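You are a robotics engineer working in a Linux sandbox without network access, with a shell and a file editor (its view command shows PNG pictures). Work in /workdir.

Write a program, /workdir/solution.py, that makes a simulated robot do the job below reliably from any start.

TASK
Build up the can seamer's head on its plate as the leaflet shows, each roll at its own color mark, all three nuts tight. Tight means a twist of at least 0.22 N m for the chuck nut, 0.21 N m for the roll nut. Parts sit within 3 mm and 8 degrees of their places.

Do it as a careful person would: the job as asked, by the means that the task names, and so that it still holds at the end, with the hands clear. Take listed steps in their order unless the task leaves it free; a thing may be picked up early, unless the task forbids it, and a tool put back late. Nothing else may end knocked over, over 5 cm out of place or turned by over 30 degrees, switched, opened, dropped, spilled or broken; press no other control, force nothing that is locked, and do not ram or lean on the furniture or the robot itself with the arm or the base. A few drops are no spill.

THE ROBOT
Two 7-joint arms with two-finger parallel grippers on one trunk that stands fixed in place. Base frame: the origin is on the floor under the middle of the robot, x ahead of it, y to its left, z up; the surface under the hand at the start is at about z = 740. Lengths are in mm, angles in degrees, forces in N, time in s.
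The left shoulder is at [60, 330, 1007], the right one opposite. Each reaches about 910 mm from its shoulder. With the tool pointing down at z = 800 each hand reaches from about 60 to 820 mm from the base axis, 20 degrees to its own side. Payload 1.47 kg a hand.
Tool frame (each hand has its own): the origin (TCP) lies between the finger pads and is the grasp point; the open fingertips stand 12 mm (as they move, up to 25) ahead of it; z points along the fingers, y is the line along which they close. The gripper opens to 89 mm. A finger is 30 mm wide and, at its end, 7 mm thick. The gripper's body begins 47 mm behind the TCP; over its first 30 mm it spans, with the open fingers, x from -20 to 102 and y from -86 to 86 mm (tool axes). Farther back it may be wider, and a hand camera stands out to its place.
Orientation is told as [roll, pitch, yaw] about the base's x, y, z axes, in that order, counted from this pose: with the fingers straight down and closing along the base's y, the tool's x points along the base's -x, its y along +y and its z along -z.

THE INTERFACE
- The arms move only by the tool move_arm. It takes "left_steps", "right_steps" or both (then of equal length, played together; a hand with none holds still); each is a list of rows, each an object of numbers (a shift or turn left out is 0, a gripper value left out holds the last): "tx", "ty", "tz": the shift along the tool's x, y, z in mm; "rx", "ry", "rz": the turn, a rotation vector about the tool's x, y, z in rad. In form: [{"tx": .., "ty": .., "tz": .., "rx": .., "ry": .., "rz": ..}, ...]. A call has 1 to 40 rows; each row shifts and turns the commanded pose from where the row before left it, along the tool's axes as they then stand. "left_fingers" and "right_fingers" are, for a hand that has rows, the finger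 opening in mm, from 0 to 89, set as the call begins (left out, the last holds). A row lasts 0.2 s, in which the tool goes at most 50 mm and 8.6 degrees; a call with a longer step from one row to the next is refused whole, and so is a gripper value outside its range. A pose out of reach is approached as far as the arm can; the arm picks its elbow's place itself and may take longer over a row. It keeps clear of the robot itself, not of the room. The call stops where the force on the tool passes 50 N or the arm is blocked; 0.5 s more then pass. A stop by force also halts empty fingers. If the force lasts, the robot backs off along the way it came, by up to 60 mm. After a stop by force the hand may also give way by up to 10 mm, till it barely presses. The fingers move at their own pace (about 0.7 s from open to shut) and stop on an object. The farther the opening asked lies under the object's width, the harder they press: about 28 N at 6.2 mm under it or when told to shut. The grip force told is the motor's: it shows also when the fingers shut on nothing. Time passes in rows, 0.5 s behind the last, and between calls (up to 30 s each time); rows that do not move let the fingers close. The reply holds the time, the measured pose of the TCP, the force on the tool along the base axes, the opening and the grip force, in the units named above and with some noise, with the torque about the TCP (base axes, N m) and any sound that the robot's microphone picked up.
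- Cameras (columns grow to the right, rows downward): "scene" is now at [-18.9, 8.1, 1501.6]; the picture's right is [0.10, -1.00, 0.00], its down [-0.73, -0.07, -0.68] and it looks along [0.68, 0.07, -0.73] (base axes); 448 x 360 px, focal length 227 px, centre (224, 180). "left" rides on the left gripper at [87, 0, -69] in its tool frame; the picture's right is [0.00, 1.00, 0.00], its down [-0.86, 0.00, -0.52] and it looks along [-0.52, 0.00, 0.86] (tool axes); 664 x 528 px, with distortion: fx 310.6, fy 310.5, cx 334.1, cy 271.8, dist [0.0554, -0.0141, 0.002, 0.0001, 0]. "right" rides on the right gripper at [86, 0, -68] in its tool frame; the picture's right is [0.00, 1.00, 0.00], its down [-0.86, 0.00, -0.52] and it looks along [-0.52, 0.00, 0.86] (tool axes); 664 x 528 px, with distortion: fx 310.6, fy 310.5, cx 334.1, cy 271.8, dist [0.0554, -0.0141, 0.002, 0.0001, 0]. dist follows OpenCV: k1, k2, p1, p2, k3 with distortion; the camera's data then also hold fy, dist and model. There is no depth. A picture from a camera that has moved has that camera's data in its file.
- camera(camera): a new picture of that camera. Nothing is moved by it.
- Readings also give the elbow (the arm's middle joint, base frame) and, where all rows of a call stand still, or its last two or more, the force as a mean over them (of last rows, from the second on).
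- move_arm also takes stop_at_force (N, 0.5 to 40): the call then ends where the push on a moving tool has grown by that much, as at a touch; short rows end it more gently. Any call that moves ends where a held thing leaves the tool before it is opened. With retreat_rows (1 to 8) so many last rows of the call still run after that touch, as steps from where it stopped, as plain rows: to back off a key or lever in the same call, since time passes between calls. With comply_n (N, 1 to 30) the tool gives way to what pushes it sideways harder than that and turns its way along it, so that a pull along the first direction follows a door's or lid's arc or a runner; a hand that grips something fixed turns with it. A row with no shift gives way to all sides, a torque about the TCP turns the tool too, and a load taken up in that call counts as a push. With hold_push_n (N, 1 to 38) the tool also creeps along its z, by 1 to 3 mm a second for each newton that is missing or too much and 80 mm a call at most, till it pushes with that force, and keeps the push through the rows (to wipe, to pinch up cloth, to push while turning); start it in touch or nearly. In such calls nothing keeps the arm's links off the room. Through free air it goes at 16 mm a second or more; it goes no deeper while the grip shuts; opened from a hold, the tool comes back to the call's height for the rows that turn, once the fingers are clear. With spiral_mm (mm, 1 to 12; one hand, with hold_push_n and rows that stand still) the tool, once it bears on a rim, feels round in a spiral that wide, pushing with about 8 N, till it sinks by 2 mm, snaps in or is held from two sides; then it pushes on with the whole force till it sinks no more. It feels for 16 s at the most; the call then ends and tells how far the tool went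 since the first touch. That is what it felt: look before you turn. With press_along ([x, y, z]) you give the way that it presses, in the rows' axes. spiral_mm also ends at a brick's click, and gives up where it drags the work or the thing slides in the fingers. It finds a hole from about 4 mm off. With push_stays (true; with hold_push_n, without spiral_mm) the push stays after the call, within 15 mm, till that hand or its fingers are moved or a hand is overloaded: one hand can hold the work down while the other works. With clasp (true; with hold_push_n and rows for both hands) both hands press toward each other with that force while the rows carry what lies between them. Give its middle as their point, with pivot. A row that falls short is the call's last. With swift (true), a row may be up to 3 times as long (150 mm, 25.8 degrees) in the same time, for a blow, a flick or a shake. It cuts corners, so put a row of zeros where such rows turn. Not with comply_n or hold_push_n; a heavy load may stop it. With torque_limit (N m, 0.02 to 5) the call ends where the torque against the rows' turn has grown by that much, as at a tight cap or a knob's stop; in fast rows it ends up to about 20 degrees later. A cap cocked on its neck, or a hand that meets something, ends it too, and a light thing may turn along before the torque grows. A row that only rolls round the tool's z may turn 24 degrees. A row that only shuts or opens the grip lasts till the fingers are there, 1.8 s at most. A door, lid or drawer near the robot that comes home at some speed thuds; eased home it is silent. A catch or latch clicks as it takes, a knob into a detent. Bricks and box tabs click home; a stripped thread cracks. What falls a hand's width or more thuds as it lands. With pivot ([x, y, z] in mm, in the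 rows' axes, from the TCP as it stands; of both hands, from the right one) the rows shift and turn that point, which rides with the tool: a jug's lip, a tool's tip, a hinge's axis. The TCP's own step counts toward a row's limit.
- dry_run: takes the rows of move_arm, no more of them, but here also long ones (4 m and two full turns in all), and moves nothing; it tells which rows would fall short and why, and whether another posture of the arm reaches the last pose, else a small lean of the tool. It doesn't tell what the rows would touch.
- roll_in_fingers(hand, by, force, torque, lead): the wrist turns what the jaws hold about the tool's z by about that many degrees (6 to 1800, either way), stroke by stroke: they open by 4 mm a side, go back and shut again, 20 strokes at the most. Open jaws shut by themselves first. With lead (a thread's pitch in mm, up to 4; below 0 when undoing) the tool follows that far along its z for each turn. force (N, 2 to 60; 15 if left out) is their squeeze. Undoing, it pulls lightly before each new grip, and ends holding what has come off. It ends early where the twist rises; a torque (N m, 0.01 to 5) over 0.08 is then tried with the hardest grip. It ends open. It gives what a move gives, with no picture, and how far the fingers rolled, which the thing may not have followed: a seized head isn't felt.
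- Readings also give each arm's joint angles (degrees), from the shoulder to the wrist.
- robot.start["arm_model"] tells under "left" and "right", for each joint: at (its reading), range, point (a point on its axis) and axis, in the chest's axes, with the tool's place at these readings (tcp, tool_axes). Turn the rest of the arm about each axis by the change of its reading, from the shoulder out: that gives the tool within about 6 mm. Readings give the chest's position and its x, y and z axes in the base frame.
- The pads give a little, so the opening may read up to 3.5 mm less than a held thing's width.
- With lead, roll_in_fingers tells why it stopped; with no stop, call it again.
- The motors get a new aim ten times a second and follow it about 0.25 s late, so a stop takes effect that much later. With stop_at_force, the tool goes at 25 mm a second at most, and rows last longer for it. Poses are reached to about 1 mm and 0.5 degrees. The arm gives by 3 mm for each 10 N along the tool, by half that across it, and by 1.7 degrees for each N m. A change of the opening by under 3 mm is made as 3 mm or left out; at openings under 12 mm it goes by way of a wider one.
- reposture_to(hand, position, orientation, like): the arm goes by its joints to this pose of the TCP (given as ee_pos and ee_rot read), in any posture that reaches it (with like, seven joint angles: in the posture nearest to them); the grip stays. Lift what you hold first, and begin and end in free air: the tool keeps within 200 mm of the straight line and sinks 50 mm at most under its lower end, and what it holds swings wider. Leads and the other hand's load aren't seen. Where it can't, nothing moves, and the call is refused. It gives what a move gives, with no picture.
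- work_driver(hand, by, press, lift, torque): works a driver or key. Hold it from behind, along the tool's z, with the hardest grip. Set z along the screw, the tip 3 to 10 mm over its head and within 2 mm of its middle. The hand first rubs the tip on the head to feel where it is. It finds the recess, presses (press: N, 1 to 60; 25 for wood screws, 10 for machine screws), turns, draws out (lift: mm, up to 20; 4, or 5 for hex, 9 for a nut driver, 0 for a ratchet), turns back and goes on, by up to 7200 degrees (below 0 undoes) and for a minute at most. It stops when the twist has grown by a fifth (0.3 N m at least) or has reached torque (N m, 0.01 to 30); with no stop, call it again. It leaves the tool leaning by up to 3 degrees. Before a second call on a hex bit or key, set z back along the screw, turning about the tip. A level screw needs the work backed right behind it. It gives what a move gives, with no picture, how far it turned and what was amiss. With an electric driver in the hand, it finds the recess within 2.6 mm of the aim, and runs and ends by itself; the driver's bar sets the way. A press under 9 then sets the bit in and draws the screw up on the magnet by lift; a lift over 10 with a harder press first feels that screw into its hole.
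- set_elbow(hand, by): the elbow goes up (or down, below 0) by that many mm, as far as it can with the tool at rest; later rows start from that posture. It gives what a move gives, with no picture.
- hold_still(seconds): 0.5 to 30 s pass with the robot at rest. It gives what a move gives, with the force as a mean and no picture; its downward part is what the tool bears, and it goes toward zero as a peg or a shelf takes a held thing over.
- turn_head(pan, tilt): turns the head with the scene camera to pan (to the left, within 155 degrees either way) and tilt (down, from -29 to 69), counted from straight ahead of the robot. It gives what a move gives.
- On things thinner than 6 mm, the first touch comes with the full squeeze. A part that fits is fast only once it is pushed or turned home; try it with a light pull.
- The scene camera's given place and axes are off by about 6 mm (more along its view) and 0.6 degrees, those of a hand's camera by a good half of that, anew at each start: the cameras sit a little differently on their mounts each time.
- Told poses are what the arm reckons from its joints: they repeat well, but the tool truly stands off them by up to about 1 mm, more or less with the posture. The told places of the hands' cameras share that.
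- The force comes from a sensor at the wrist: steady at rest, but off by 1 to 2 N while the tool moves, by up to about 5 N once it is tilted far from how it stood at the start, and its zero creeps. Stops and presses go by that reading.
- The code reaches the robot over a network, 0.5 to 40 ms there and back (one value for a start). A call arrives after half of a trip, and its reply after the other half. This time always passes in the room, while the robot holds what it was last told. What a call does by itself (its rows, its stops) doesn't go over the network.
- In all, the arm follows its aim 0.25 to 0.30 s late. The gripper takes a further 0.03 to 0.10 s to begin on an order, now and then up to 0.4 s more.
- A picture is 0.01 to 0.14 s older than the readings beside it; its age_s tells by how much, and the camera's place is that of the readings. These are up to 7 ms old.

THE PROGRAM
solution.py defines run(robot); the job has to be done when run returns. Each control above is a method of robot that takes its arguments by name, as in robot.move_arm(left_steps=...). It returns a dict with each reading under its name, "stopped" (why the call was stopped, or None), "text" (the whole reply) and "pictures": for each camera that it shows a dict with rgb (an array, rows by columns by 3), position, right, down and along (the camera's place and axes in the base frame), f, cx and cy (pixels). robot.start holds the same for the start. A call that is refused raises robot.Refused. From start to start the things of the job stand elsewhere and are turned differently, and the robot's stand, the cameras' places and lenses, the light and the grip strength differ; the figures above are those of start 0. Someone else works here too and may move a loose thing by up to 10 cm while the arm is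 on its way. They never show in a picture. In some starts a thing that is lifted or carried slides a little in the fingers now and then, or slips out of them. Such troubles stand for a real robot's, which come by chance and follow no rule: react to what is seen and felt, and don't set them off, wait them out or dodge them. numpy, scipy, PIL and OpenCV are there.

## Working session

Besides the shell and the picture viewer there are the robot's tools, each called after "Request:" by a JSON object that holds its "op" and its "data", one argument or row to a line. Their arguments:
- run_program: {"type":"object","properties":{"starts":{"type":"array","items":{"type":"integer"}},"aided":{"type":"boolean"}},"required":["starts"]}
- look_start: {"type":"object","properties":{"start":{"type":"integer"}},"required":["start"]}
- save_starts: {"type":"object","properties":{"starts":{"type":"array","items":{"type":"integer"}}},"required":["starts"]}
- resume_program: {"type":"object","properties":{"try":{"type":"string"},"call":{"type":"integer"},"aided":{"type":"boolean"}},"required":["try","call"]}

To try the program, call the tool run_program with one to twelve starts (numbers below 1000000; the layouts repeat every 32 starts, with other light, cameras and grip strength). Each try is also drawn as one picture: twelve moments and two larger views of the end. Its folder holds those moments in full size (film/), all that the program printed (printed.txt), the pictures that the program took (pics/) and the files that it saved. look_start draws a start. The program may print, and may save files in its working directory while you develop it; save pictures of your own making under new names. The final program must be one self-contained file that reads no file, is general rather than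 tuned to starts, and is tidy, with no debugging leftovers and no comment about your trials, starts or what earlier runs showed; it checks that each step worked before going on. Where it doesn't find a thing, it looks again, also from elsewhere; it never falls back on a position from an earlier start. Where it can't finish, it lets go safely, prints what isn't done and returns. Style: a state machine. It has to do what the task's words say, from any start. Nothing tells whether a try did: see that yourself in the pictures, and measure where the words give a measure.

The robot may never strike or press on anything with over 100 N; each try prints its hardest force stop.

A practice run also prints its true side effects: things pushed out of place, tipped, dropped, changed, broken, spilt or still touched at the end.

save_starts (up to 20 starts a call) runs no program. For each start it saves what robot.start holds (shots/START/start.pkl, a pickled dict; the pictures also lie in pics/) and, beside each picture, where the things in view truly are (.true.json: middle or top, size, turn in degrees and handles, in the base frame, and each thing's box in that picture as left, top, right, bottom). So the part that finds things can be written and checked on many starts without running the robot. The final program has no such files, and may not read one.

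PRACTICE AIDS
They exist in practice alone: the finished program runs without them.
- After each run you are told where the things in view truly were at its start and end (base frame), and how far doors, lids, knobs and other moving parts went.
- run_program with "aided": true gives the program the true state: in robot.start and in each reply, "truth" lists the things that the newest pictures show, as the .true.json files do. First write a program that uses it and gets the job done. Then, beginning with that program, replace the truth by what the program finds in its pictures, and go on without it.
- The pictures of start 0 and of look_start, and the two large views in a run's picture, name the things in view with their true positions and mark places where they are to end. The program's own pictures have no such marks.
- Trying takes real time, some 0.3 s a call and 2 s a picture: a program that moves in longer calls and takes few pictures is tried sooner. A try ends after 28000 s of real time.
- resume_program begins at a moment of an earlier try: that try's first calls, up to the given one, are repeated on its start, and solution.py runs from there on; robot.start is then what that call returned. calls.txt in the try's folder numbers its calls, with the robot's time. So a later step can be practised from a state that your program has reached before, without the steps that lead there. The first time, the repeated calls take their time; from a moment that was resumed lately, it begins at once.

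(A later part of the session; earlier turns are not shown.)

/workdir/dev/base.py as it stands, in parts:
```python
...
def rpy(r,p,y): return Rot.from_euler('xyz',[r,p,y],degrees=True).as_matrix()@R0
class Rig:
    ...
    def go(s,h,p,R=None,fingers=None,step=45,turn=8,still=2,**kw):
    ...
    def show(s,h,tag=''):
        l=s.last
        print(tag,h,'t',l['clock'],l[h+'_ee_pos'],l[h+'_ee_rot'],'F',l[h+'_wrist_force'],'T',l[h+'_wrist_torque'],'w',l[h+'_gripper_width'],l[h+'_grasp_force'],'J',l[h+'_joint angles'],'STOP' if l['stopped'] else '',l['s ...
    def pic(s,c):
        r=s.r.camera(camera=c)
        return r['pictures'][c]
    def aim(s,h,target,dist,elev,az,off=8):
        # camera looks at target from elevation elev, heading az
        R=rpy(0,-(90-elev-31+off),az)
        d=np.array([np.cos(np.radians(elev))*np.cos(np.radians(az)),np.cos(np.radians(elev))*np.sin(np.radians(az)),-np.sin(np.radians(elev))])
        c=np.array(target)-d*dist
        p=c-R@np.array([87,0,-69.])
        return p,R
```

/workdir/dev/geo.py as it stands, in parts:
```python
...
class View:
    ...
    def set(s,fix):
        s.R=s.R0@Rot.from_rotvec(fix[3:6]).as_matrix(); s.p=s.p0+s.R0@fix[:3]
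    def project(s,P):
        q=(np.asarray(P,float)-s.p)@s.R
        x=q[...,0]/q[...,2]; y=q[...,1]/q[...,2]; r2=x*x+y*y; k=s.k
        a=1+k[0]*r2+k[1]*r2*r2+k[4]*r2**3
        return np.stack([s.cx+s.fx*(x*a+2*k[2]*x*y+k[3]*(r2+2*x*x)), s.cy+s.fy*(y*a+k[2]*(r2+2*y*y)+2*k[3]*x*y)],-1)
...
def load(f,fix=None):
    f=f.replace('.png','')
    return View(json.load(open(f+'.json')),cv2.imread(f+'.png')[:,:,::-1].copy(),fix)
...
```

```bash
cd /workdir/dev; cat > off.py <<'E'
"""offline edge fit with free dimensions"""
from geo import *
from scipy.optimize import least_squares
from scipy.ndimage import map_coordinates, gaussian_filter1d
class Sh:
    def __init__(s,eye): s.eye=eye; s.P=[];s.T=[];s.sol=[];s.tag=[]
    def add(s,P,T,tag): s.P.append(P); s.T.append(T); s.tag+= [tag]*len(P)
    def ring(s,x,y,r,z,n=24,tag=''):
        a=np.arange(n)*2*np.pi/n; s.add(np.c_[x+r*np.cos(a),y+r*np.sin(a),z+0*a],np.c_[-np.sin(a),np.cos(a),0*a],tag)
    def line(s,a,b,n=10,tag=''):
        a=np.array(a,float);b=np.array(b,float);t=((np.arange(n)+1)/(n+1))[:,None]; s.add(a+(b-a)*t,np.tile((b-a)/np.linalg.norm(b-a),(n,1)),tag)
    def wall(s,x,y,r,z0,z1,n=6,tag=''):
        d=s.eye[:2]-[x,y]; D=np.linalg.norm(d); b=np.arctan2(d[1],d[0]); h=np.arccos(min(1,r/D))
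        for a in(b+h,b-h): s.line([x+r*np.cos(a),y+r*np.sin(a),z0],[x+r*np.cos(a),y+r*np.sin(a),z1],n,tag)
    def rect(s,x0,x1,y0,y1,z,n=10,tag=''):
        c=[(x0,y0,z),(x1,y0,z),(x1,y1,z),(x0,y1,z)]
        for i in range(4): s.line(c[i],c[(i+1)%4],n,tag)
    def cyl(s,x,y,ri,ro,z0,z1): s.sol.append(lambda Q:(np.hypot(Q[...,0]-x,Q[...,1]-y)<ro-.1)&(np.hypot(Q[...,0]-x,Q[...,1]-y)>=ri+(.1 if ri else 0))&(Q[...,2]>z0)&(Q[...,2]<z1-.1))
    def box(s,lo,hi): s.sol.append(lambda Q:((Q>np.array(lo)+.05)&(Q<np.array(hi)-.05)).all(-1))
    def done(s): s.P=np.vstack(s.P); s.T=np.vstack(s.T); s.tag=np.array(s.tag); return s
    def visible(s):
        d=s.eye-s.P; d/=np.linalg.norm(d,axis=1)[:,None]
        Q=s.P[:,None]+d[:,None]*np.r_[np.arange(.5,10,.5),np.arange(10,110,2.)][None,:,None]
        v=np.ones(len(d),bool)
        for f in s.sol: v&=~f(Q).any(1)
        return v
def find(img,uv,n,L):
    o=np.arange(-L-2,L+2.01,.25); t=np.c_[-n[:,1],n[:,0]]
    pr=0
    for k in(-1,0,1):
        q=(uv[:,None]+n[:,None]*o[None,:,None]+k*t[:,None]).astype(np.float32)
        pr=pr+cv2.remap(img,q[...,0],q[...,1],cv2.INTER_CUBIC)/3
    g=np.linalg.norm(gaussian_filter1d(pr,2,axis=1,order=1),axis=2)*4
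    pk=(g[:,1:-1]>g[:,2:])&(g[:,1:-1]>=g[:,:-2])&(abs(o[1:-1])<=L)
    sc=np.where(pk,g[:,1:-1]*np.exp(-.5*(o[1:-1]/L)**2),0)
    i=sc.argmax(1)+1; j=np.arange(len(i)); a,b,c=g[j,i-1],g[j,i],g[j,i+1]
    return o[i]+.125*(a-c)/np.minimum(a-2*b+c,-1e-6), np.where(sc.max(1)>0,b,0)
def Rz(a): return Rot.from_euler('z',a,degrees=True).as_matrix()
def fingermask(uv):
    u,v=uv[:,0],uv[:,1]
    return (u>3)&(u<660)&(v>3)&((v<305)|((u>232)&(u<435)&(v<460)))
def fit(items,par,free,Ls=(8,6,4,3,2,2,1.5),prior={},verbose=True):
    """items: (view,fixname,builder(par,eye)->Sh, pose(par)->(R,t))"""
    def geom(it,p):
        v,fx,b,ps=it; v.set(np.array([p[fx+str(k)] for k in range(6)])*[1,1,1,np.pi/180,np.pi/180,np.pi/180]); R,t=ps(p)
        sh=b(p,R.T@(v.p-t)).done(); return sh,v.project(sh.P@R.T+t),R,t
    for L in Ls:
        obs=[]
        for it in items:
            sh,uv,R,t=geom(it,par); v=it[0]
            tg=v.project((sh.P+.1*sh.T)@R.T+t)-uv; ln=np.linalg.norm(tg,axis=1); tg/=ln[:,None]+1e-9; n=np.c_[tg[:,1],-tg[:,0]]
            k=np.flatnonzero(sh.visible()&fingermask(uv))
            o,g=find(v.rgb.astype(np.float32),uv[k],n[k],L); ok=g>3; k=k[ok]
            obs.append((k,uv[k]+n[k]*o[ok,None],n[k],np.minimum(1,g[ok]/12),sh.tag[k]))
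        def res(x):
            p=dict(par); p.update(zip(free,x))
            return np.concatenate([((geom(it,p)[1][k]-q)*n).sum(1)*w for it,(k,q,n,w,_) in zip(items,obs)]+[[(p[k]-m)/s for k,(m,s) in prior.items()]])
        r=least_squares(res,[par[k] for k in free],loss='cauchy',f_scale=L/4,max_nfev=6)
        par.update(zip(free,r.x))
    if verbose: print('mad',np.median(abs(r.fun)),{k:round(float(par[k]),2) for k in free})
    return obs,geom
def draw(items,par,obs,geom,C,half,n=400):
    out=[]
    for it,(k,q,nn,w,_) in zip(items,obs):
        sh,uv,R,t=geom(it,par); v=it[0]; c=v.project(np.array(C,float) if C is not None else t); h=int(half*310/np.linalg.norm(v.p-t)); s=n/(2*h)
        M=np.array([[-s,0,n/2+s*c[0]],[0,-s,n/2+s*c[1]]]); im=cv2.warpAffine(v.rgb,M,(n,n),flags=cv2.INTER_CUBIC)
        for a,b in zip(uv[k],q):
            a=M@[*a,1]; b=M@[*b,1]; cv2.line(im,tuple((a*16).astype(int)),tuple((b*16).astype(int)),(255,255,0),1,cv2.LINE_AA,4); cv2.circle(im,tuple((a*16).astype(int)),14,(255,0,0),-1,cv2.LINE_AA,4)
        out.append(im)
    return out
def sheet(ims,cols,f='/workdir/pics/a.png'):
    ims=list(ims)
    while len(ims)%cols: ims.append(ims[0]*0)
    cv2.imwrite(f,np.vstack([np.hstack(ims[i:i+cols]) for i in range(0,len(ims),cols)])[:,:,::-1])
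E
cat > fitplate.py <<'E'
from off import *
import pickle
D='/workdir/runs/004_start0/pics/'; D3='/workdir/runs/003_start0/pics/'
def plate(p,eye):
    s=Sh(eye); a,b=p['a'],p['b']; th=p['th']
    c=[(-a,-b),(a,-b),(a,b),(-a,b)]
    for i in range(4):
        p0,p1=np.array(c[i]),np.array(c[(i+1)%4]); nr=np.array([p1[1]-p0[1],p0[0]-p1[0]])
        z=-th if nr@(eye[:2]-p0)>0 else 0
        s.line([*p0,z],[*p1,z],24,'out')
    s.box([-a,-b,-th],[a,b,0])
    for y in(-p['py'],p['py']):
        for x,r,h,ch in[(p['bx'],p['br'],p['bh'],p['bc']),(p['sx'],p['sr'],p['sh'],p['sc'])]:
            s.ring(x,y,r-ch,h,12); s.wall(x,y,r,2,h-ch,5); s.cyl(x,y,0,r,0,h-ch); s.ring(x,y,r,h-ch,12)
    x=p['cx']
    s.ring(x,0,p['r1'],p['h1'],20); s.wall(x,0,p['r1'],1,p['h1'],4); s.cyl(x,0,0,p['r1'],0,p['h1'])
    q=p['q']; s.rect(x-q,x+q,-q,q,p['h2'],4); s.box([x-q,-q,0],[x+q,q,p['h2']])
    q2=p['q2']; s.rect(x-q2,x+q2,-q2,q2,p['h3'],4)
    for i in(-q,q):
        for j in(-q,q): s.line([x+i,j,p['h1']+2],[x+i,j,p['h2']],4)
    s.wall(x,0,p['r3'],p['h3'],p['h4']-1,5); s.cyl(x,0,0,p['r3'],0,p['h4']-1); s.ring(x,0,p['r4'],p['h4'],12)
    return s
if __name__=='__main__':
    fs=[D+'%03d_left'%i for i in(8,11,15,18,22,25,29,32,36,39,43,46,50,53)]+[D3+'%03d_left'%i for i in(2,4,9)]
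    par=dict(a=60,b=90,th=12,py=56,bx=-37,br=7,bh=26,bc=1.5,sx=34,sr=4,sh=20,sc=1.5,cx=0,r1=11,h1=17,q=8,h2=33,q2=6.5,h3=35,r3=5,h4=56,r4=3.8,X=638.7,Y=9,Z=780,yaw=0,**{'L%d'%k:0 for k in range(6)})
    pose=lambda p:(Rz(p['yaw']),np.array([p['X'],p['Y'],p['Z']]))
    items=[(load(f),'L',plate,pose) for f in fs]
    cam=['L%d'%k for k in range(6)]
    fit(items,par,['X','Y','yaw']+cam,(12,10,8,6,4))
    fit(items,par,['X','Y','Z','yaw','a','b','th','bh','sh','h4','py','bx','sx']+cam,(5,4,3))
    obs,geom=fit(items,par,list(par),(3,2,2,1.5))
    pickle.dump(par,open('plate.pkl','wb'))
    ims=draw(items,par,obs,geom,None,115,620)
    sheet([ims[i] for i in(1,3,4,6,9,12)],3)
E
time python3 fitplate.py
```

```text
mad 1.2605074482610683 {'X': 639.68, 'Y': 11.01, 'yaw': -0.34, 'L0': -0.47, 'L1': -3.9, 'L2': 6.39, 'L3': -0.81, 'L4': 0.48, 'L5': 0.24}
mad 0.450791147903049 {'X': 640.18, 'Y': 10.78, 'Z': 783.02, 'yaw': -0.21, 'a': 59.45, 'b': 94.05, 'th': 11.62, 'bh': 24.91, 'sh': 19.61, 'h4': 56.2, 'py': 57.82, 'bx': -35.98, 'sx': 35.87, 'L0': 1.1, 'L1': 1.06, 'L2': -1.65, 'L3': -0.34, 'L4': 0.12, 'L5': -0.06}
mad 0.3119637478126972 {'a': 60.33, 'b': 95.27, 'th': 9.9, 'py': 58.31, 'bx': -36.22, 'br': 7.13, 'bh': 26.47, 'bc': 1.6, 'sx': 36.19, 'sr': 4.12, 'sh': 20.98, 'sc': 1.61, 'cx': -0.04, 'r1': 11.53, 'h1': 18.82, 'q': 8.06, 'h2': 35.07, 'q2': 6.25, 'h3': 38.04, 'r3': 5.09, 'h4': 57.43, 'r4': 4.48, 'X': 640.55, 'Y': 10.67, 'Z': 781.54, 'yaw': -0.2, 'L0': 1.07, 'L1': 2.08, 'L2': -2.97, 'L3': -0.15, 'L4': 0.12, 'L5': -0.05}
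real	0m16.787s
user	0m22.782s
sys	0m0.128s
```

View /workdir/pics/a.png

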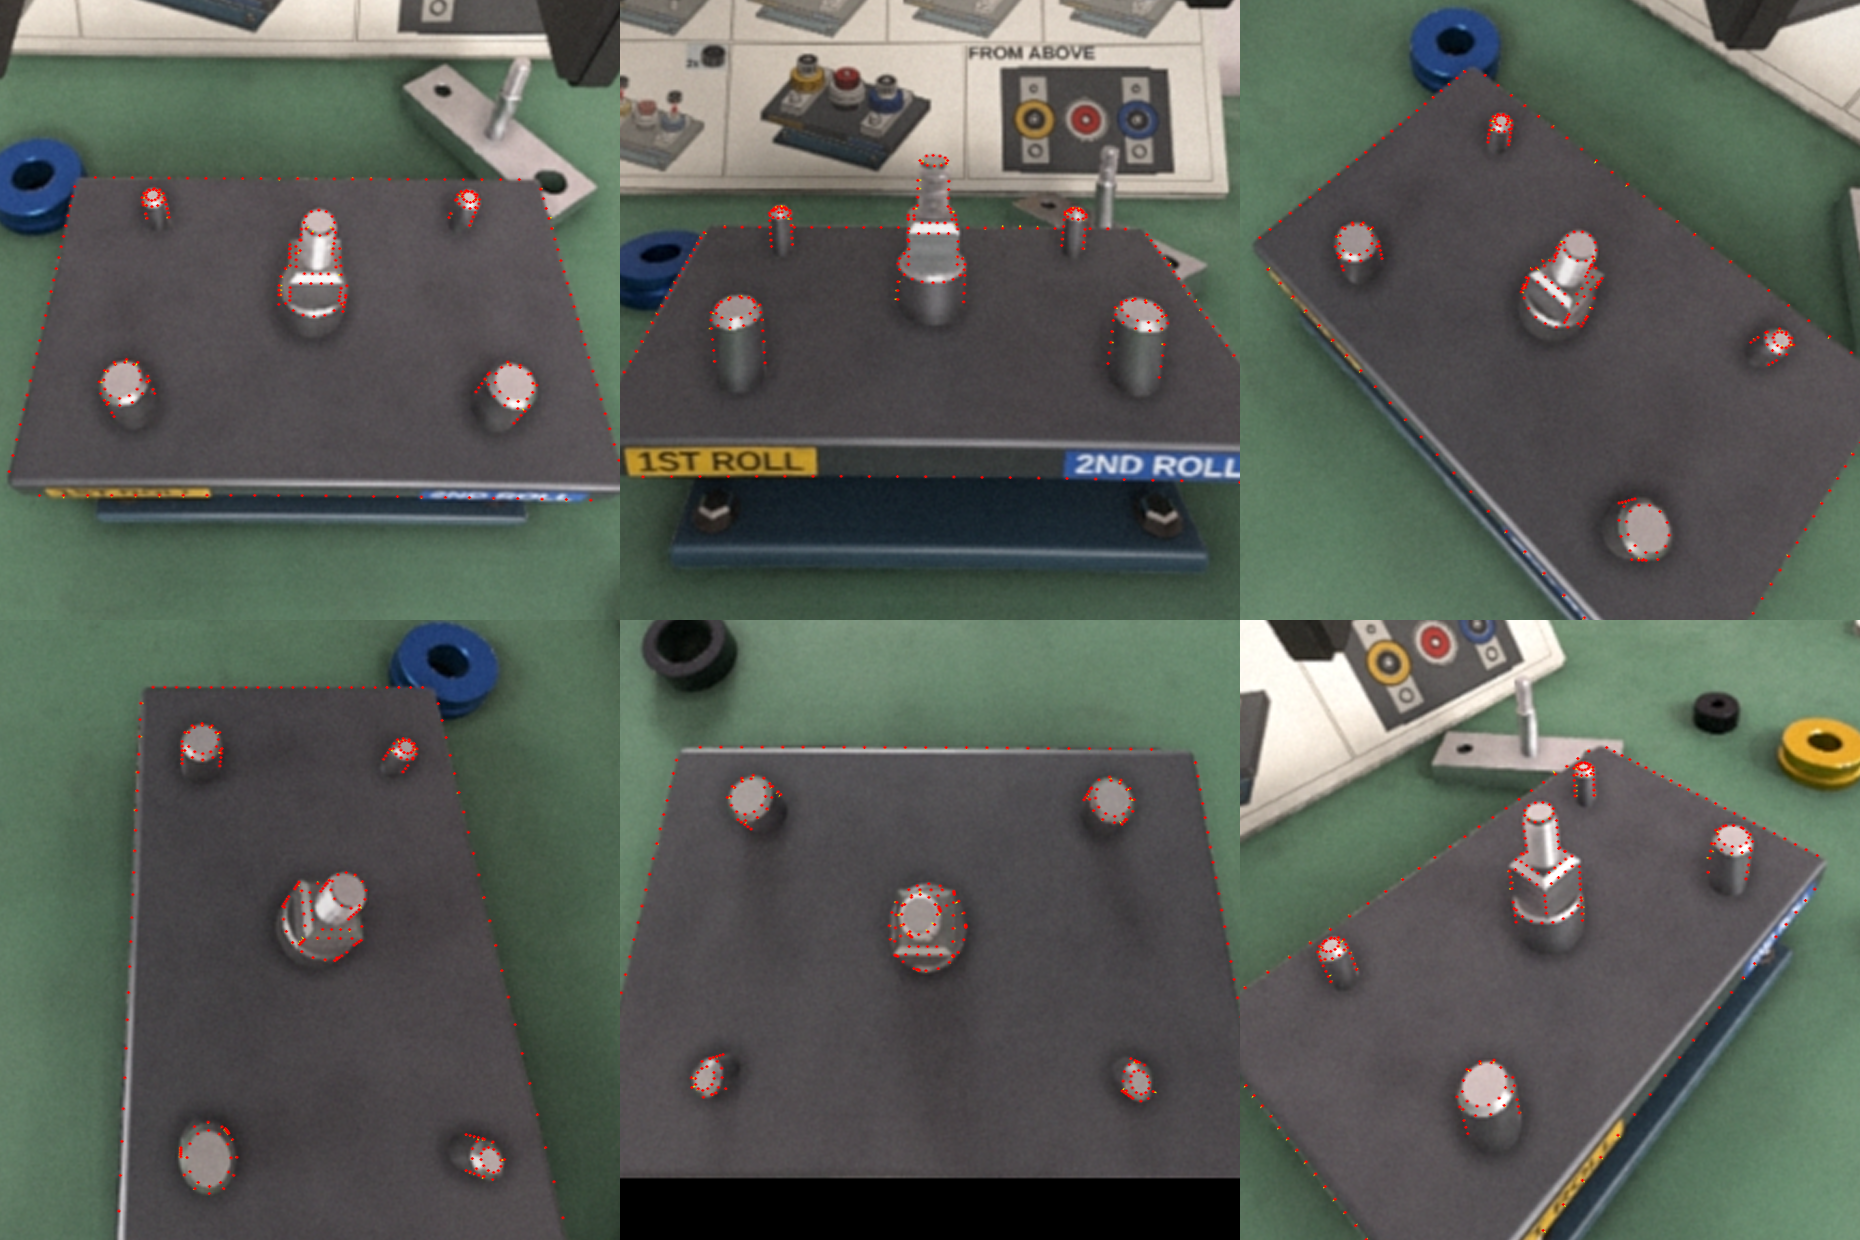

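```bash
cd /workdir/dev; cat > fitparts.py <<'E'
from off import *
import pickle, fitplate
D='/workdir/runs/004_start0/pics/'; D3='/workdir/runs/003_start0/pics/'
par=pickle.load(open('plate.pkl','rb'))
par.update(py=58,bx=-36,sx=36,cx=0)
pose=lambda p:(Rz(p['yaw']),np.array([p['X'],p['Y'],p['Z']]))
fs=[D+'%03d_left'%i for i in(8,11,15,18,22,25,29,32,36,39,43,46,50,53)]+[D3+'%03d_left'%i for i in(2,4,9,11)]
fit([(load(f),'L',fitplate.plate,pose) for f in fs],par,[k for k in par if k not in('py','bx','sx','cx')],(2,2,1.5))
cam={k:par[k] for k in par if k[0]=='L'}; cam.update({'R%d'%k:0 for k in range(6)})
def lathe(nm,steps):
    def b(p,eye):
        s=Sh(eye); z0=0
        for r,z in steps:
            r=p[nm+r]; z=p[nm+z]; s.cyl(0,0,p.get(nm+'ri',0),r,z0,z); s.ring(0,0,r,z,32); s.wall(0,0,r,z0,z,4)
            if z0==0: s.ring(0,0,r,0,32)
            z0=z
        if nm+'ri' in p: s.ring(0,0,p[nm+'ri'],z0,20)
        else: q=p[nm+'q']; s.rect(-q,q,-q,q,z0,6)
        return s
    return b
def arm(p,eye):
    s=Sh(eye); a,b,h=p['al'],p['aw'],p['ah']; s.rect(-a,a,-b,b,h,14); s.rect(-a,a,-b,b,0,10); s.box([-a,-b,0],[a,b,h])
    s.ring(p['ax1'],0,p['ar1'],h,16); s.ring(p['ax2'],0,p['ar2'],h,12); x=p['ax0']
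    s.wall(x,0,p['ar3'],h,p['ah3'],8); s.cyl(x,0,0,p['ar3'],0,p['ah3']); s.ring(x,0,p['ar3'],p['ah3'],12)
    s.wall(x,0,p['ar4'],p['ah3']+1,p['ah4']-1,6); s.cyl(x,0,0,p['ar4'],0,p['ah4']-1); s.ring(x,0,p['ar5'],p['ah4'],12)
    return s
def ps(nm): return lambda p:(Rz(p.get(nm+'yaw',0)),np.array([p[nm+'X'],p[nm+'Y'],740.]))
P=dict(cam); items=[]; 
def add(nm,b,xy,fs,**d):
    P.update({nm+k:v for k,v in d.items()}); P[nm+'X'],P[nm+'Y']=xy
    for f in fs: items.append((load(f),'L' if 'left' in f else 'R',b,ps(nm)))
F=lambda s:[D+f for f in s.split()]
one=[('r','h')]
add('col',lathe('col',one),(441,159),F('061_left 063_left 066_left'),r=13.5,h=8,ri=5.5)
add('bus',lathe('bus',[('r','h'),('r2','h2')]),(636,250),F('071_left 073_left 075_left'),r=13,h=4,r2=8.5,h2=22,ri=5.5)
add('nut',lathe('nut',one),(639,373),F('080_left 082_left 085_left'),r=14,h=14,ri=4.3)
add('a',arm,(429,36),F('090_left 092_left 095_left')+[D3+'011_left'],l=50,w=15,h=14,x1=-36,r1=7.5,x2=36,r2=4.5,x0=0,r3=5,h3=42,r4=4,h4=60,r5=3,yaw=-8)
add('red',lathe('red',one),(459,-159),F('101_right 103_right 106_right'),r=17,h=16,ri=5.3)
add('spa',lathe('spa',one),(524,-104),F('111_right 113_right 115_right'),r=18,h=19,ri=12)
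add('rol',lathe('rol',one),(630,-192),F('120_right 122_right 125_right'),r=23,h=17,ri=9.5)
add('chu',lathe('chu',[('r','h'),('r2','h2')]),(564,-362),F('129_right 132_right 134_right'),r=26,h=10,r2=23,h2=17,q=8.5,yaw=4)
fit(items,P,[k for k in P if k[-1] in'XY' or k[0]=='R'],(10,8,6,4,3))
obs,geom=fit(items,P,[k for k in P if k[0]!='L'],(3,2,2,1.5))
sheet(draw(items,P,obs,geom,None,42,270),7)
E
python3 fitparts.py; cat > where.py <<'E'
from geo import *
for i in range(16):
    out=[]
    v=load(f'/workdir/shots/{i}/pics/000_scene')
    X,Y=np.meshgrid(np.arange(400,860,3.),np.arange(-300,400,3.),indexing='ij')
    uv=v.project(np.stack([X,Y,X*0+782],-1)).astype(np.float32); im=cv2.remap(v.rgb,uv[...,0],uv[...,1],1).astype(float)
    g=np.median(im.reshape(-1,3),0)
    m=((im[...,1]<im[...,0]*1.12)&(im.sum(-1)<g.sum()*.95)).astype(np.float32)
    c=cv2.blur(m,(60,38)); a,b=np.unravel_index(c.argmax(),c.shape); p=np.array([X[a,b],Y[a,b]])
    print(i,p,round(c.max(),2),np.linalg.norm(p-[60,330]).round(),np.linalg.norm(p-[60,-330]).round())
E
python3 where.py
```

```text
mad 0.3299874841160486 {'a': 59.95, 'b': 94.65, 'th': 10.29, 'br': 7.08, 'bh': 25.95, 'bc': 1.58, 'sr': 4.09, 'sh': 20.61, 'sc': 1.59, 'r1': 11.45, 'h1': 18.41, 'q': 8.02, 'h2': 34.55, 'q2': 6.19, 'h3': 37.36, 'r3': 5.05, 'h4': 56.75, 'r4': 4.5, 'X': 640.29, 'Y': 10.76, 'Z': 782.1, 'yaw': -0.16, 'L0': 1.08, 'L1': 1.65, 'L2': -2.06, 'L3': -0.21, 'L4': 0.13, 'L5': -0.09}
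mad 0.6019654025667383 {'R0': 9.18, 'R1': 8.73, 'R2': -12.67, 'R3': 0.57, 'R4': 0.75, 'R5': -0.96, 'colX': 441.1, 'colY': 159.43, 'busX': 636.96, 'busY': 251.19, 'nutX': 639.92, 'nutY': 373.7, 'aX': 429.37, 'aY': 37.05, 'redX': 458.8, 'redY': -148.98, 'spaX': 523.89, 'spaY': -93.61, 'rolX': 630.29, 'rolY': -181.24, 'chuX': 564.26, 'chuY': -351.51}
mad 0.29022613154556787 {'R0': -39.72, 'R1': 5.65, 'R2': -11.78, 'R3': -0.1, 'R4': 0.78, 'R5': -0.69, 'colr': 13.52, 'colh': 7.76, 'colri': 5.13, 'colX': 441.17, 'colY': 159.48, 'busr': 12.88, 'bush': 4.32, 'busr2': 8.95, 'bush2': 21.54, 'busri': 5.16, 'busX': 636.72, 'busY': 251.2, 'nutr': 13.41, 'nuth': 13.55, 'nutri': 4.35, 'nutX': 640.22, 'nutY': 373.85, 'al': 49.93, 'aw': 15.04, 'ah': 14.23, 'ax1': -35.94, 'ar1': 7.28, 'ax2': 35.89, 'ar2': 4.27, 'ax0': -0.39, 'ar3': 4.78, 'ah3': 42.42, 'ar4': 4.05, 'ah4': 60.66, 'ar5': 2.92, 'ayaw': -8.08, 'aX': 429.21, 'aY': 36.96, 'redr': 16.76, 'redh': 14.91, 'redri': 4.95, 'redX': 458.35, 'redY': -197.47, 'spar': 18.11, 'spah': 18.21, 'spari': 11.89, 'spaX': 523.41, 'spaY': -142.21, 'rolr': 22.38, 'rolh': 16.58, 'rolri': 9.28, 'rolX': 629.36, 'rolY': -229.82, 'chur': 26.38, 'chuh': 8.75, 'chur2': 22.5, 'chuh2': 16.92, 'chuq': 8.44, 'chuyaw': 4.83, 'chuX': 563.69, 'chuY': -399.92}
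0 [649.  21.] 0.91 665.0 686.0
1 [700.  63.] 0.87 693.0 751.0
2 [655.  63.] 0.91 652.0 713.0
3 [634.  75.] 0.84 628.0 702.0
4 [649. 120.] 0.92 625.0 741.0
5 [649. -42.] 0.9 697.0 656.0
6 [694. -81.] 0.91 756.0 681.0
7 [649.   9.] 0.87 671.0 680.0
8 [622.  66.] 0.92 621.0 688.0
9 [649. 114.] 0.9 627.0 738.0
10 [649. 120.] 0.87 625.0 741.0
11 [652. 120.] 0.92 628.0 744.0
12 [658. 126.] 0.91 632.0 752.0
13 [646.   6.] 0.88 670.0 675.0
14 [652. -39.] 0.9 698.0 660.0
15 [637.  63.] 0.82 636.0 698.0
```

View /workdir/pics/a.png

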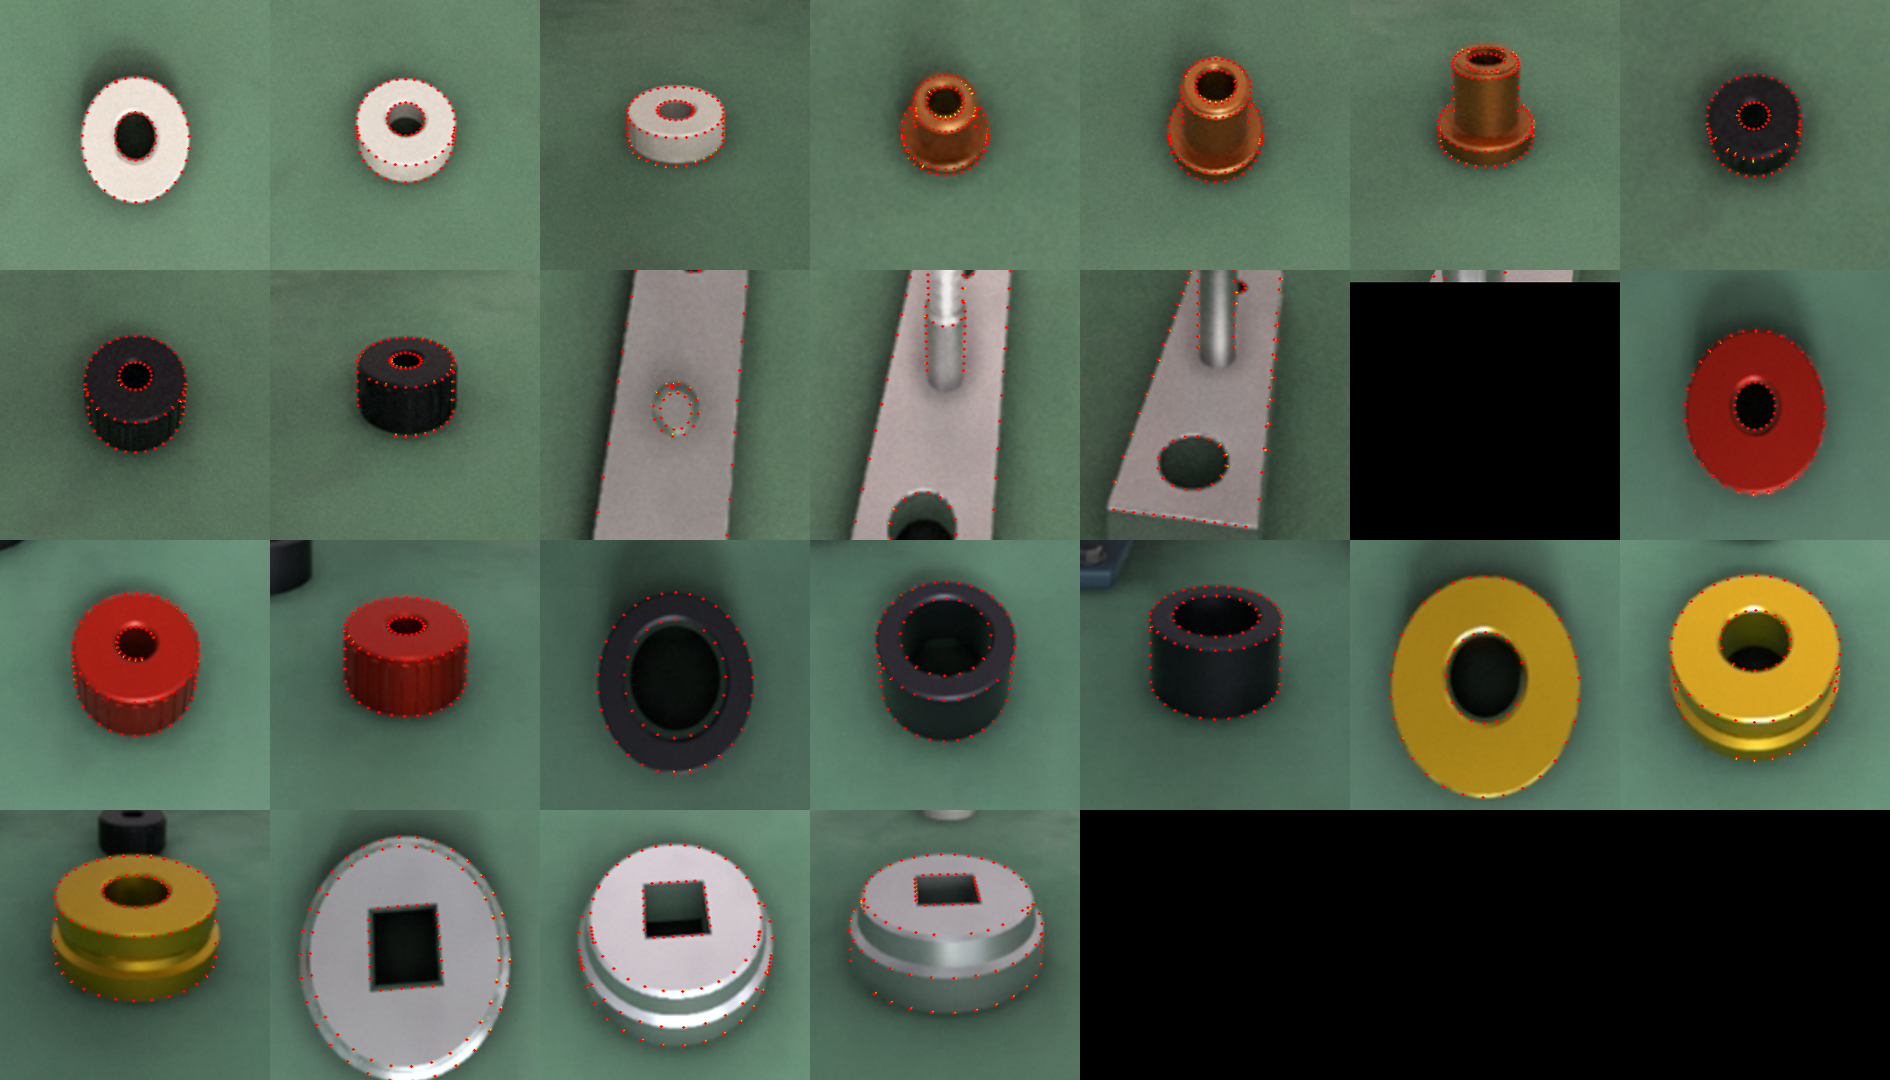

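```bash
cd /workdir; cat dev/base.py > solution.py; cat >> solution.py <<'E'
def tip(w):
    return 12+np.sqrt(55**2-(35.465-(89-w)/2)**2)-42.04
def fine(g,h,p,R=None,**k):
    if R is None: R=g.pose(h)[1]
    g.go(h,p,R,**k)
    for i in range(2):
        if np.linalg.norm(g.pose(h)[0]-p)<.35: break
        g.go(h,p,R,still=1)
def extra(r):
    print('   |'+' | '.join(l for l in r['text'].split('\n') if not l.startswith(('left_','right_','chest','head','clock'))))
def run(robot):
    g=Rig(robot)
    g.go('left',[400,260,900],rpy(0,20,0))
    for w in (89,70,52,40,28,16,0):
        g.go('left',[400,260,900],rpy(0,20,0),fingers=w,still=5); g.pic('left')
    for w in (0,28,52,89):
        g.go('left',[400,260,775],rpy(0,0,0),fingers=w,still=5)
        r=g.go('left',[400,260,740],rpy(0,0,0),step=1,stop_at_force=4); extra(r); print('tip',w,tip(w))
        g.last=robot.hold_still(seconds=.5); g.show('left')
        g.go('left',[400,260,775],rpy(0,0,0))
    g.go('left',[400,60,900],rpy(0,0,90),fingers=36)
    g.go('left',[400,60,900],rpy(0,0,90),fingers=36)
    p,R=g.aim('right',[400,60,900],220,20,90,10)
    g.go('right',[400,-250,1000],rpy(0,0,30)); 
    p,R=g.aim('right',[400,60,900],260,20,30,10)
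    g.go('left',[400,60,900],rpy(0,0,30))
    g.go('right',p+[0,-60,50],R); g.go('right',p,R); g.pic('right')
    g.go('left',[400,60,900],rpy(0,0,30),fingers=60,still=4); g.pic('right')
    g.go('left',[400,60,900],rpy(0,0,120),fingers=36,still=4); g.pic('right')
    g.go('right',[400,-250,1000],rpy(0,0,0))
    g.go('left',[400,300,1000],rpy(0,0,0),fingers=89)
    C=np.array([640.3,10.8]); h='right'
    for name,xy,yaw,w,seat,top in[('spacer',(524,-104),0,36,0,57),('chuck',(564,-362),4.5,52,19,57),('nut',(459,-159),0,34,36,57)]:
        print('=====',name)
        zg=740+tip(w)+2
        g.go(h,[*xy,880],rpy(0,0,yaw),fingers=w+20)
        fine(g,h,[*xy,zg+30],rpy(0,0,yaw)); g.pic(h)
        fine(g,h,[*xy,zg],rpy(0,0,yaw),step=15)
        r=g.go(h,[*xy,zg],rpy(0,0,yaw),fingers=0,still=4); extra(r); g.pic(h)
        off=g.pose(h)[0][2]-740
        g.go(h,[*xy,782+70+off],rpy(0,0,yaw)); g.pic(h)
        g.go(h,[*C,782+70+off],rpy(0,0,0))
        fine(g,h,[*C,782+60+off],rpy(0,0,0)); g.pic(h)
        r=g.go(h,[*C,782+seat+off-3],rpy(0,0,0),step=2,stop_at_force=8); extra(r); g.pic(h)
        print('height over plate',g.pose(h)[0][2]-off-782)
        if name=='nut':
            for i in range(3):
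                g.last=r=robot.roll_in_fingers(hand=h,by=1800,force=15,torque=0.3,lead=1.5); extra(r); g.show(h); g.pic(h)
                print('height over plate',g.pose(h)[0][2]-off-782, r.get('truth'))
                if 'no stop' not in r['text']: break
        p=g.pose(h)[0]
        g.go(h,p,fingers=w+10,still=3)
        g.go(h,p+[0,0,80]); g.pic(h)
E
```

```text
(no output)
```

Request:
{"op": "run_program", "data": {
  "starts": [0],
  "aided": true
}}

```text
start 0: the program ran to its end; ended at 213 s after 111 calls; force stops 0; side effects: none; picture: runs/005_start0/film.png
truly, at the start (base frame, mm): chuck spacer middle [524.0, -104.0, 749.0], turned 45.0 degrees; seaming chuck middle [564.0, -362.0, 748.0], turned 4.0 degrees; roll arm middle [429.0, 36.0, 770.0], turned -98.0 degrees; bronze bushing middle [636.0, 250.0, 751.0], turned -24.0 degrees; gold seaming roll middle [630.0, -192.0, 748.0], turned -147.0 degrees; thrust collar middle [441.0, 159.0, 744.0], turned 124.0 degrees; roll arm middle [750.0, -83.0, 770.0], turned -55.0 degrees; bronze bushing middle [545.0, -272.0, 751.0], turned -47.0 degrees; blue seaming roll middle [721.0, 134.0, 748.0], turned 19.0 degrees; thrust collar middle [675.0, -362.0, 744.0], turned -97.0 degrees; chuck nut middle [459.0, -159.0, 748.0], turned -26.0 degrees; roll nut middle [639.0, 373.0, 747.0], turned -62.0 degrees; roll nut middle [699.0, -190.0, 747.0], turned -44.0 degrees
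truly, at the end (base frame, mm): seaming chuck middle [640.0, 10.0, 811.0], turned 0.0 degrees; roll arm middle [429.0, 36.0, 770.0], turned -98.0 degrees; bronze bushing middle [636.0, 250.0, 751.0], turned -24.0 degrees; gold seaming roll middle [630.0, -192.0, 748.0], turned -147.0 degrees; thrust collar middle [441.0, 159.0, 744.0], turned 124.0 degrees; roll arm middle [750.0, -83.0, 770.0], turned -55.0 degrees; blue seaming roll middle [721.0, 134.0, 748.0], turned 19.0 degrees; chuck nut middle [640.0, 10.0, 833.0], turned -146.0 degrees; roll nut middle [639.0, 373.0, 747.0], turned -62.0 degrees; roll nut middle [699.0, -190.0, 747.0], turned -44.0 degrees; leaflet middle [913.0, 29.0, 873.0], turned -90.0 degrees
 as far along as the tool got
height over plate 54.60000000000002
   |fingers rolled: 1210.0 | strokes: 7
 right t 210.3 [640.1, 10.2, 857.5] [0.0, -0.2, 50.3] F [-0.2, 0.1, -0.2] T [-0.04, -0.02, -0.01] w 51.1 0.0 J [41.5, 48.4, -18.4, 66.0, 14.9, 67.6, 153.0]  
height over plate 49.700000000000045 [{'name': 'chuck spacer', 'centre': [640.0, 10.0, 793.0], 'size': [36.0, 36.0, 19.0], 'yaw': 45.0, 'tilt': 0, 'foot_top_z': [784.0, 803.0]}, {'name': 'seaming chuck', 'centre': [640.0, 10.0, 811.0], 'size': [52.0, 52.0, 17.0], 'yaw': 0.0, 'tilt': 0, 'foot_top_z': [803.0, 820.0]}, {'name': 'roll arm', 'centre': [429.0, 36.0, 770.0], 'size': [30.0, 100.0, 60.0], 'yaw': -98.0, 'tilt': 0, 'foot_top_z': [740.0, 800.0]}, {'name': 'bronze bushing', 'centre': [636.0, 250.0, 751.0], 'size': [26.0, 26.0, 23.0], 'yaw': -24.0, 'tilt': 0, 'foot_top_z': [740.0, 763.0]}, {'name': 'gold seaming roll', 'centre': [630.0, -192.0, 748.0], 'size': [46.0, 46.0, 17.0], 'yaw': -147.0, 'tilt': 0, 'foot_top_z': [740.0, 757.0]}, {'name': 'thrust collar', 'centre': [441.0, 159.0,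 744.0], 'size': [27.0, 27.0, 8.0], 'yaw': 124.0, 'tilt': 0, 'foot_top_z': [740.0, 748.0]}, {'name': 'roll arm', 'centre': [750.0, -83.0, 770.0], 'size': [30.0, 100.0, 60.0], 'yaw': -55.0, 'tilt': 0, 'foot_top_z': [740.0, 800.0]}, {'name': 'bronze bushing', 'centre': [545.0, -272.0, 751.0], 'size': [26.0, 26.0, 23.0], 'yaw': -47.0, 'tilt': 0, 'foot_top_z': [740.0, 763.0]}, {'name': 'blue seaming roll', 'centre': [721.0, 134.0, 748.0], 'size': [46.0, 46.0, 17.0], 'yaw': 19.0, 'tilt': 0, 'foot_top_z': [740.0, 757.0]}, {'name': 'chuck nut', 'centre': [640.0, 10.0, 833.0], 'size': [34.0, 34.0, 16.0], 'yaw': -146.0, 'tilt': 0, 'foot_top_z': [825.0, 841.0]}, {'name': 'roll nut', 'centre': [639.0, 373.0, 747.0], 'size': [28.0, 28.0, 14.0], 'yaw': -62.0, 'tilt': 0, 'foot_top_z': [740.0, 754.0]}, {'name': 'roll nut', 'centre': [699.0, -190.0, 747.0], 'size': [28.0, 28.0, 14.0], 'yaw': -44.0, 'tilt': 0, 'foot_top_z': [740.0, 754.0]}, {'name': 'leaflet', 'centre': [913.0, 29.0, 873.0], 'size': [420.0, 193.0, 265.0], 'yaw': -90.0, 'tilt': 0, 'foot_top_z': [740.0, 1005.0]}]
go [640.1  10.2 857.5] right t 211.9 [640.1, 10.2, 857.5] [0.0, -0.2, 50.3] F [-0.2, 0.1, -0.3] T [-0.04, -0.02, -0.01] w 44.0 0.0 J [41.5, 48.4, -18.4, 66.0, 14.9, 67.6, 153.0]  
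go [640.1  10.2 937.5] right t 213.3 [640.2, 9.8, 937.3] [0.0, -0.3, 50.3] F [-0.2, 0.1, -0.2] T [-0.03, -0.02, -0.01] w 44.0 0.0 J [40.3, 46.2, -18.9, 56.5, 13.9, 79.0, 154.1]
```

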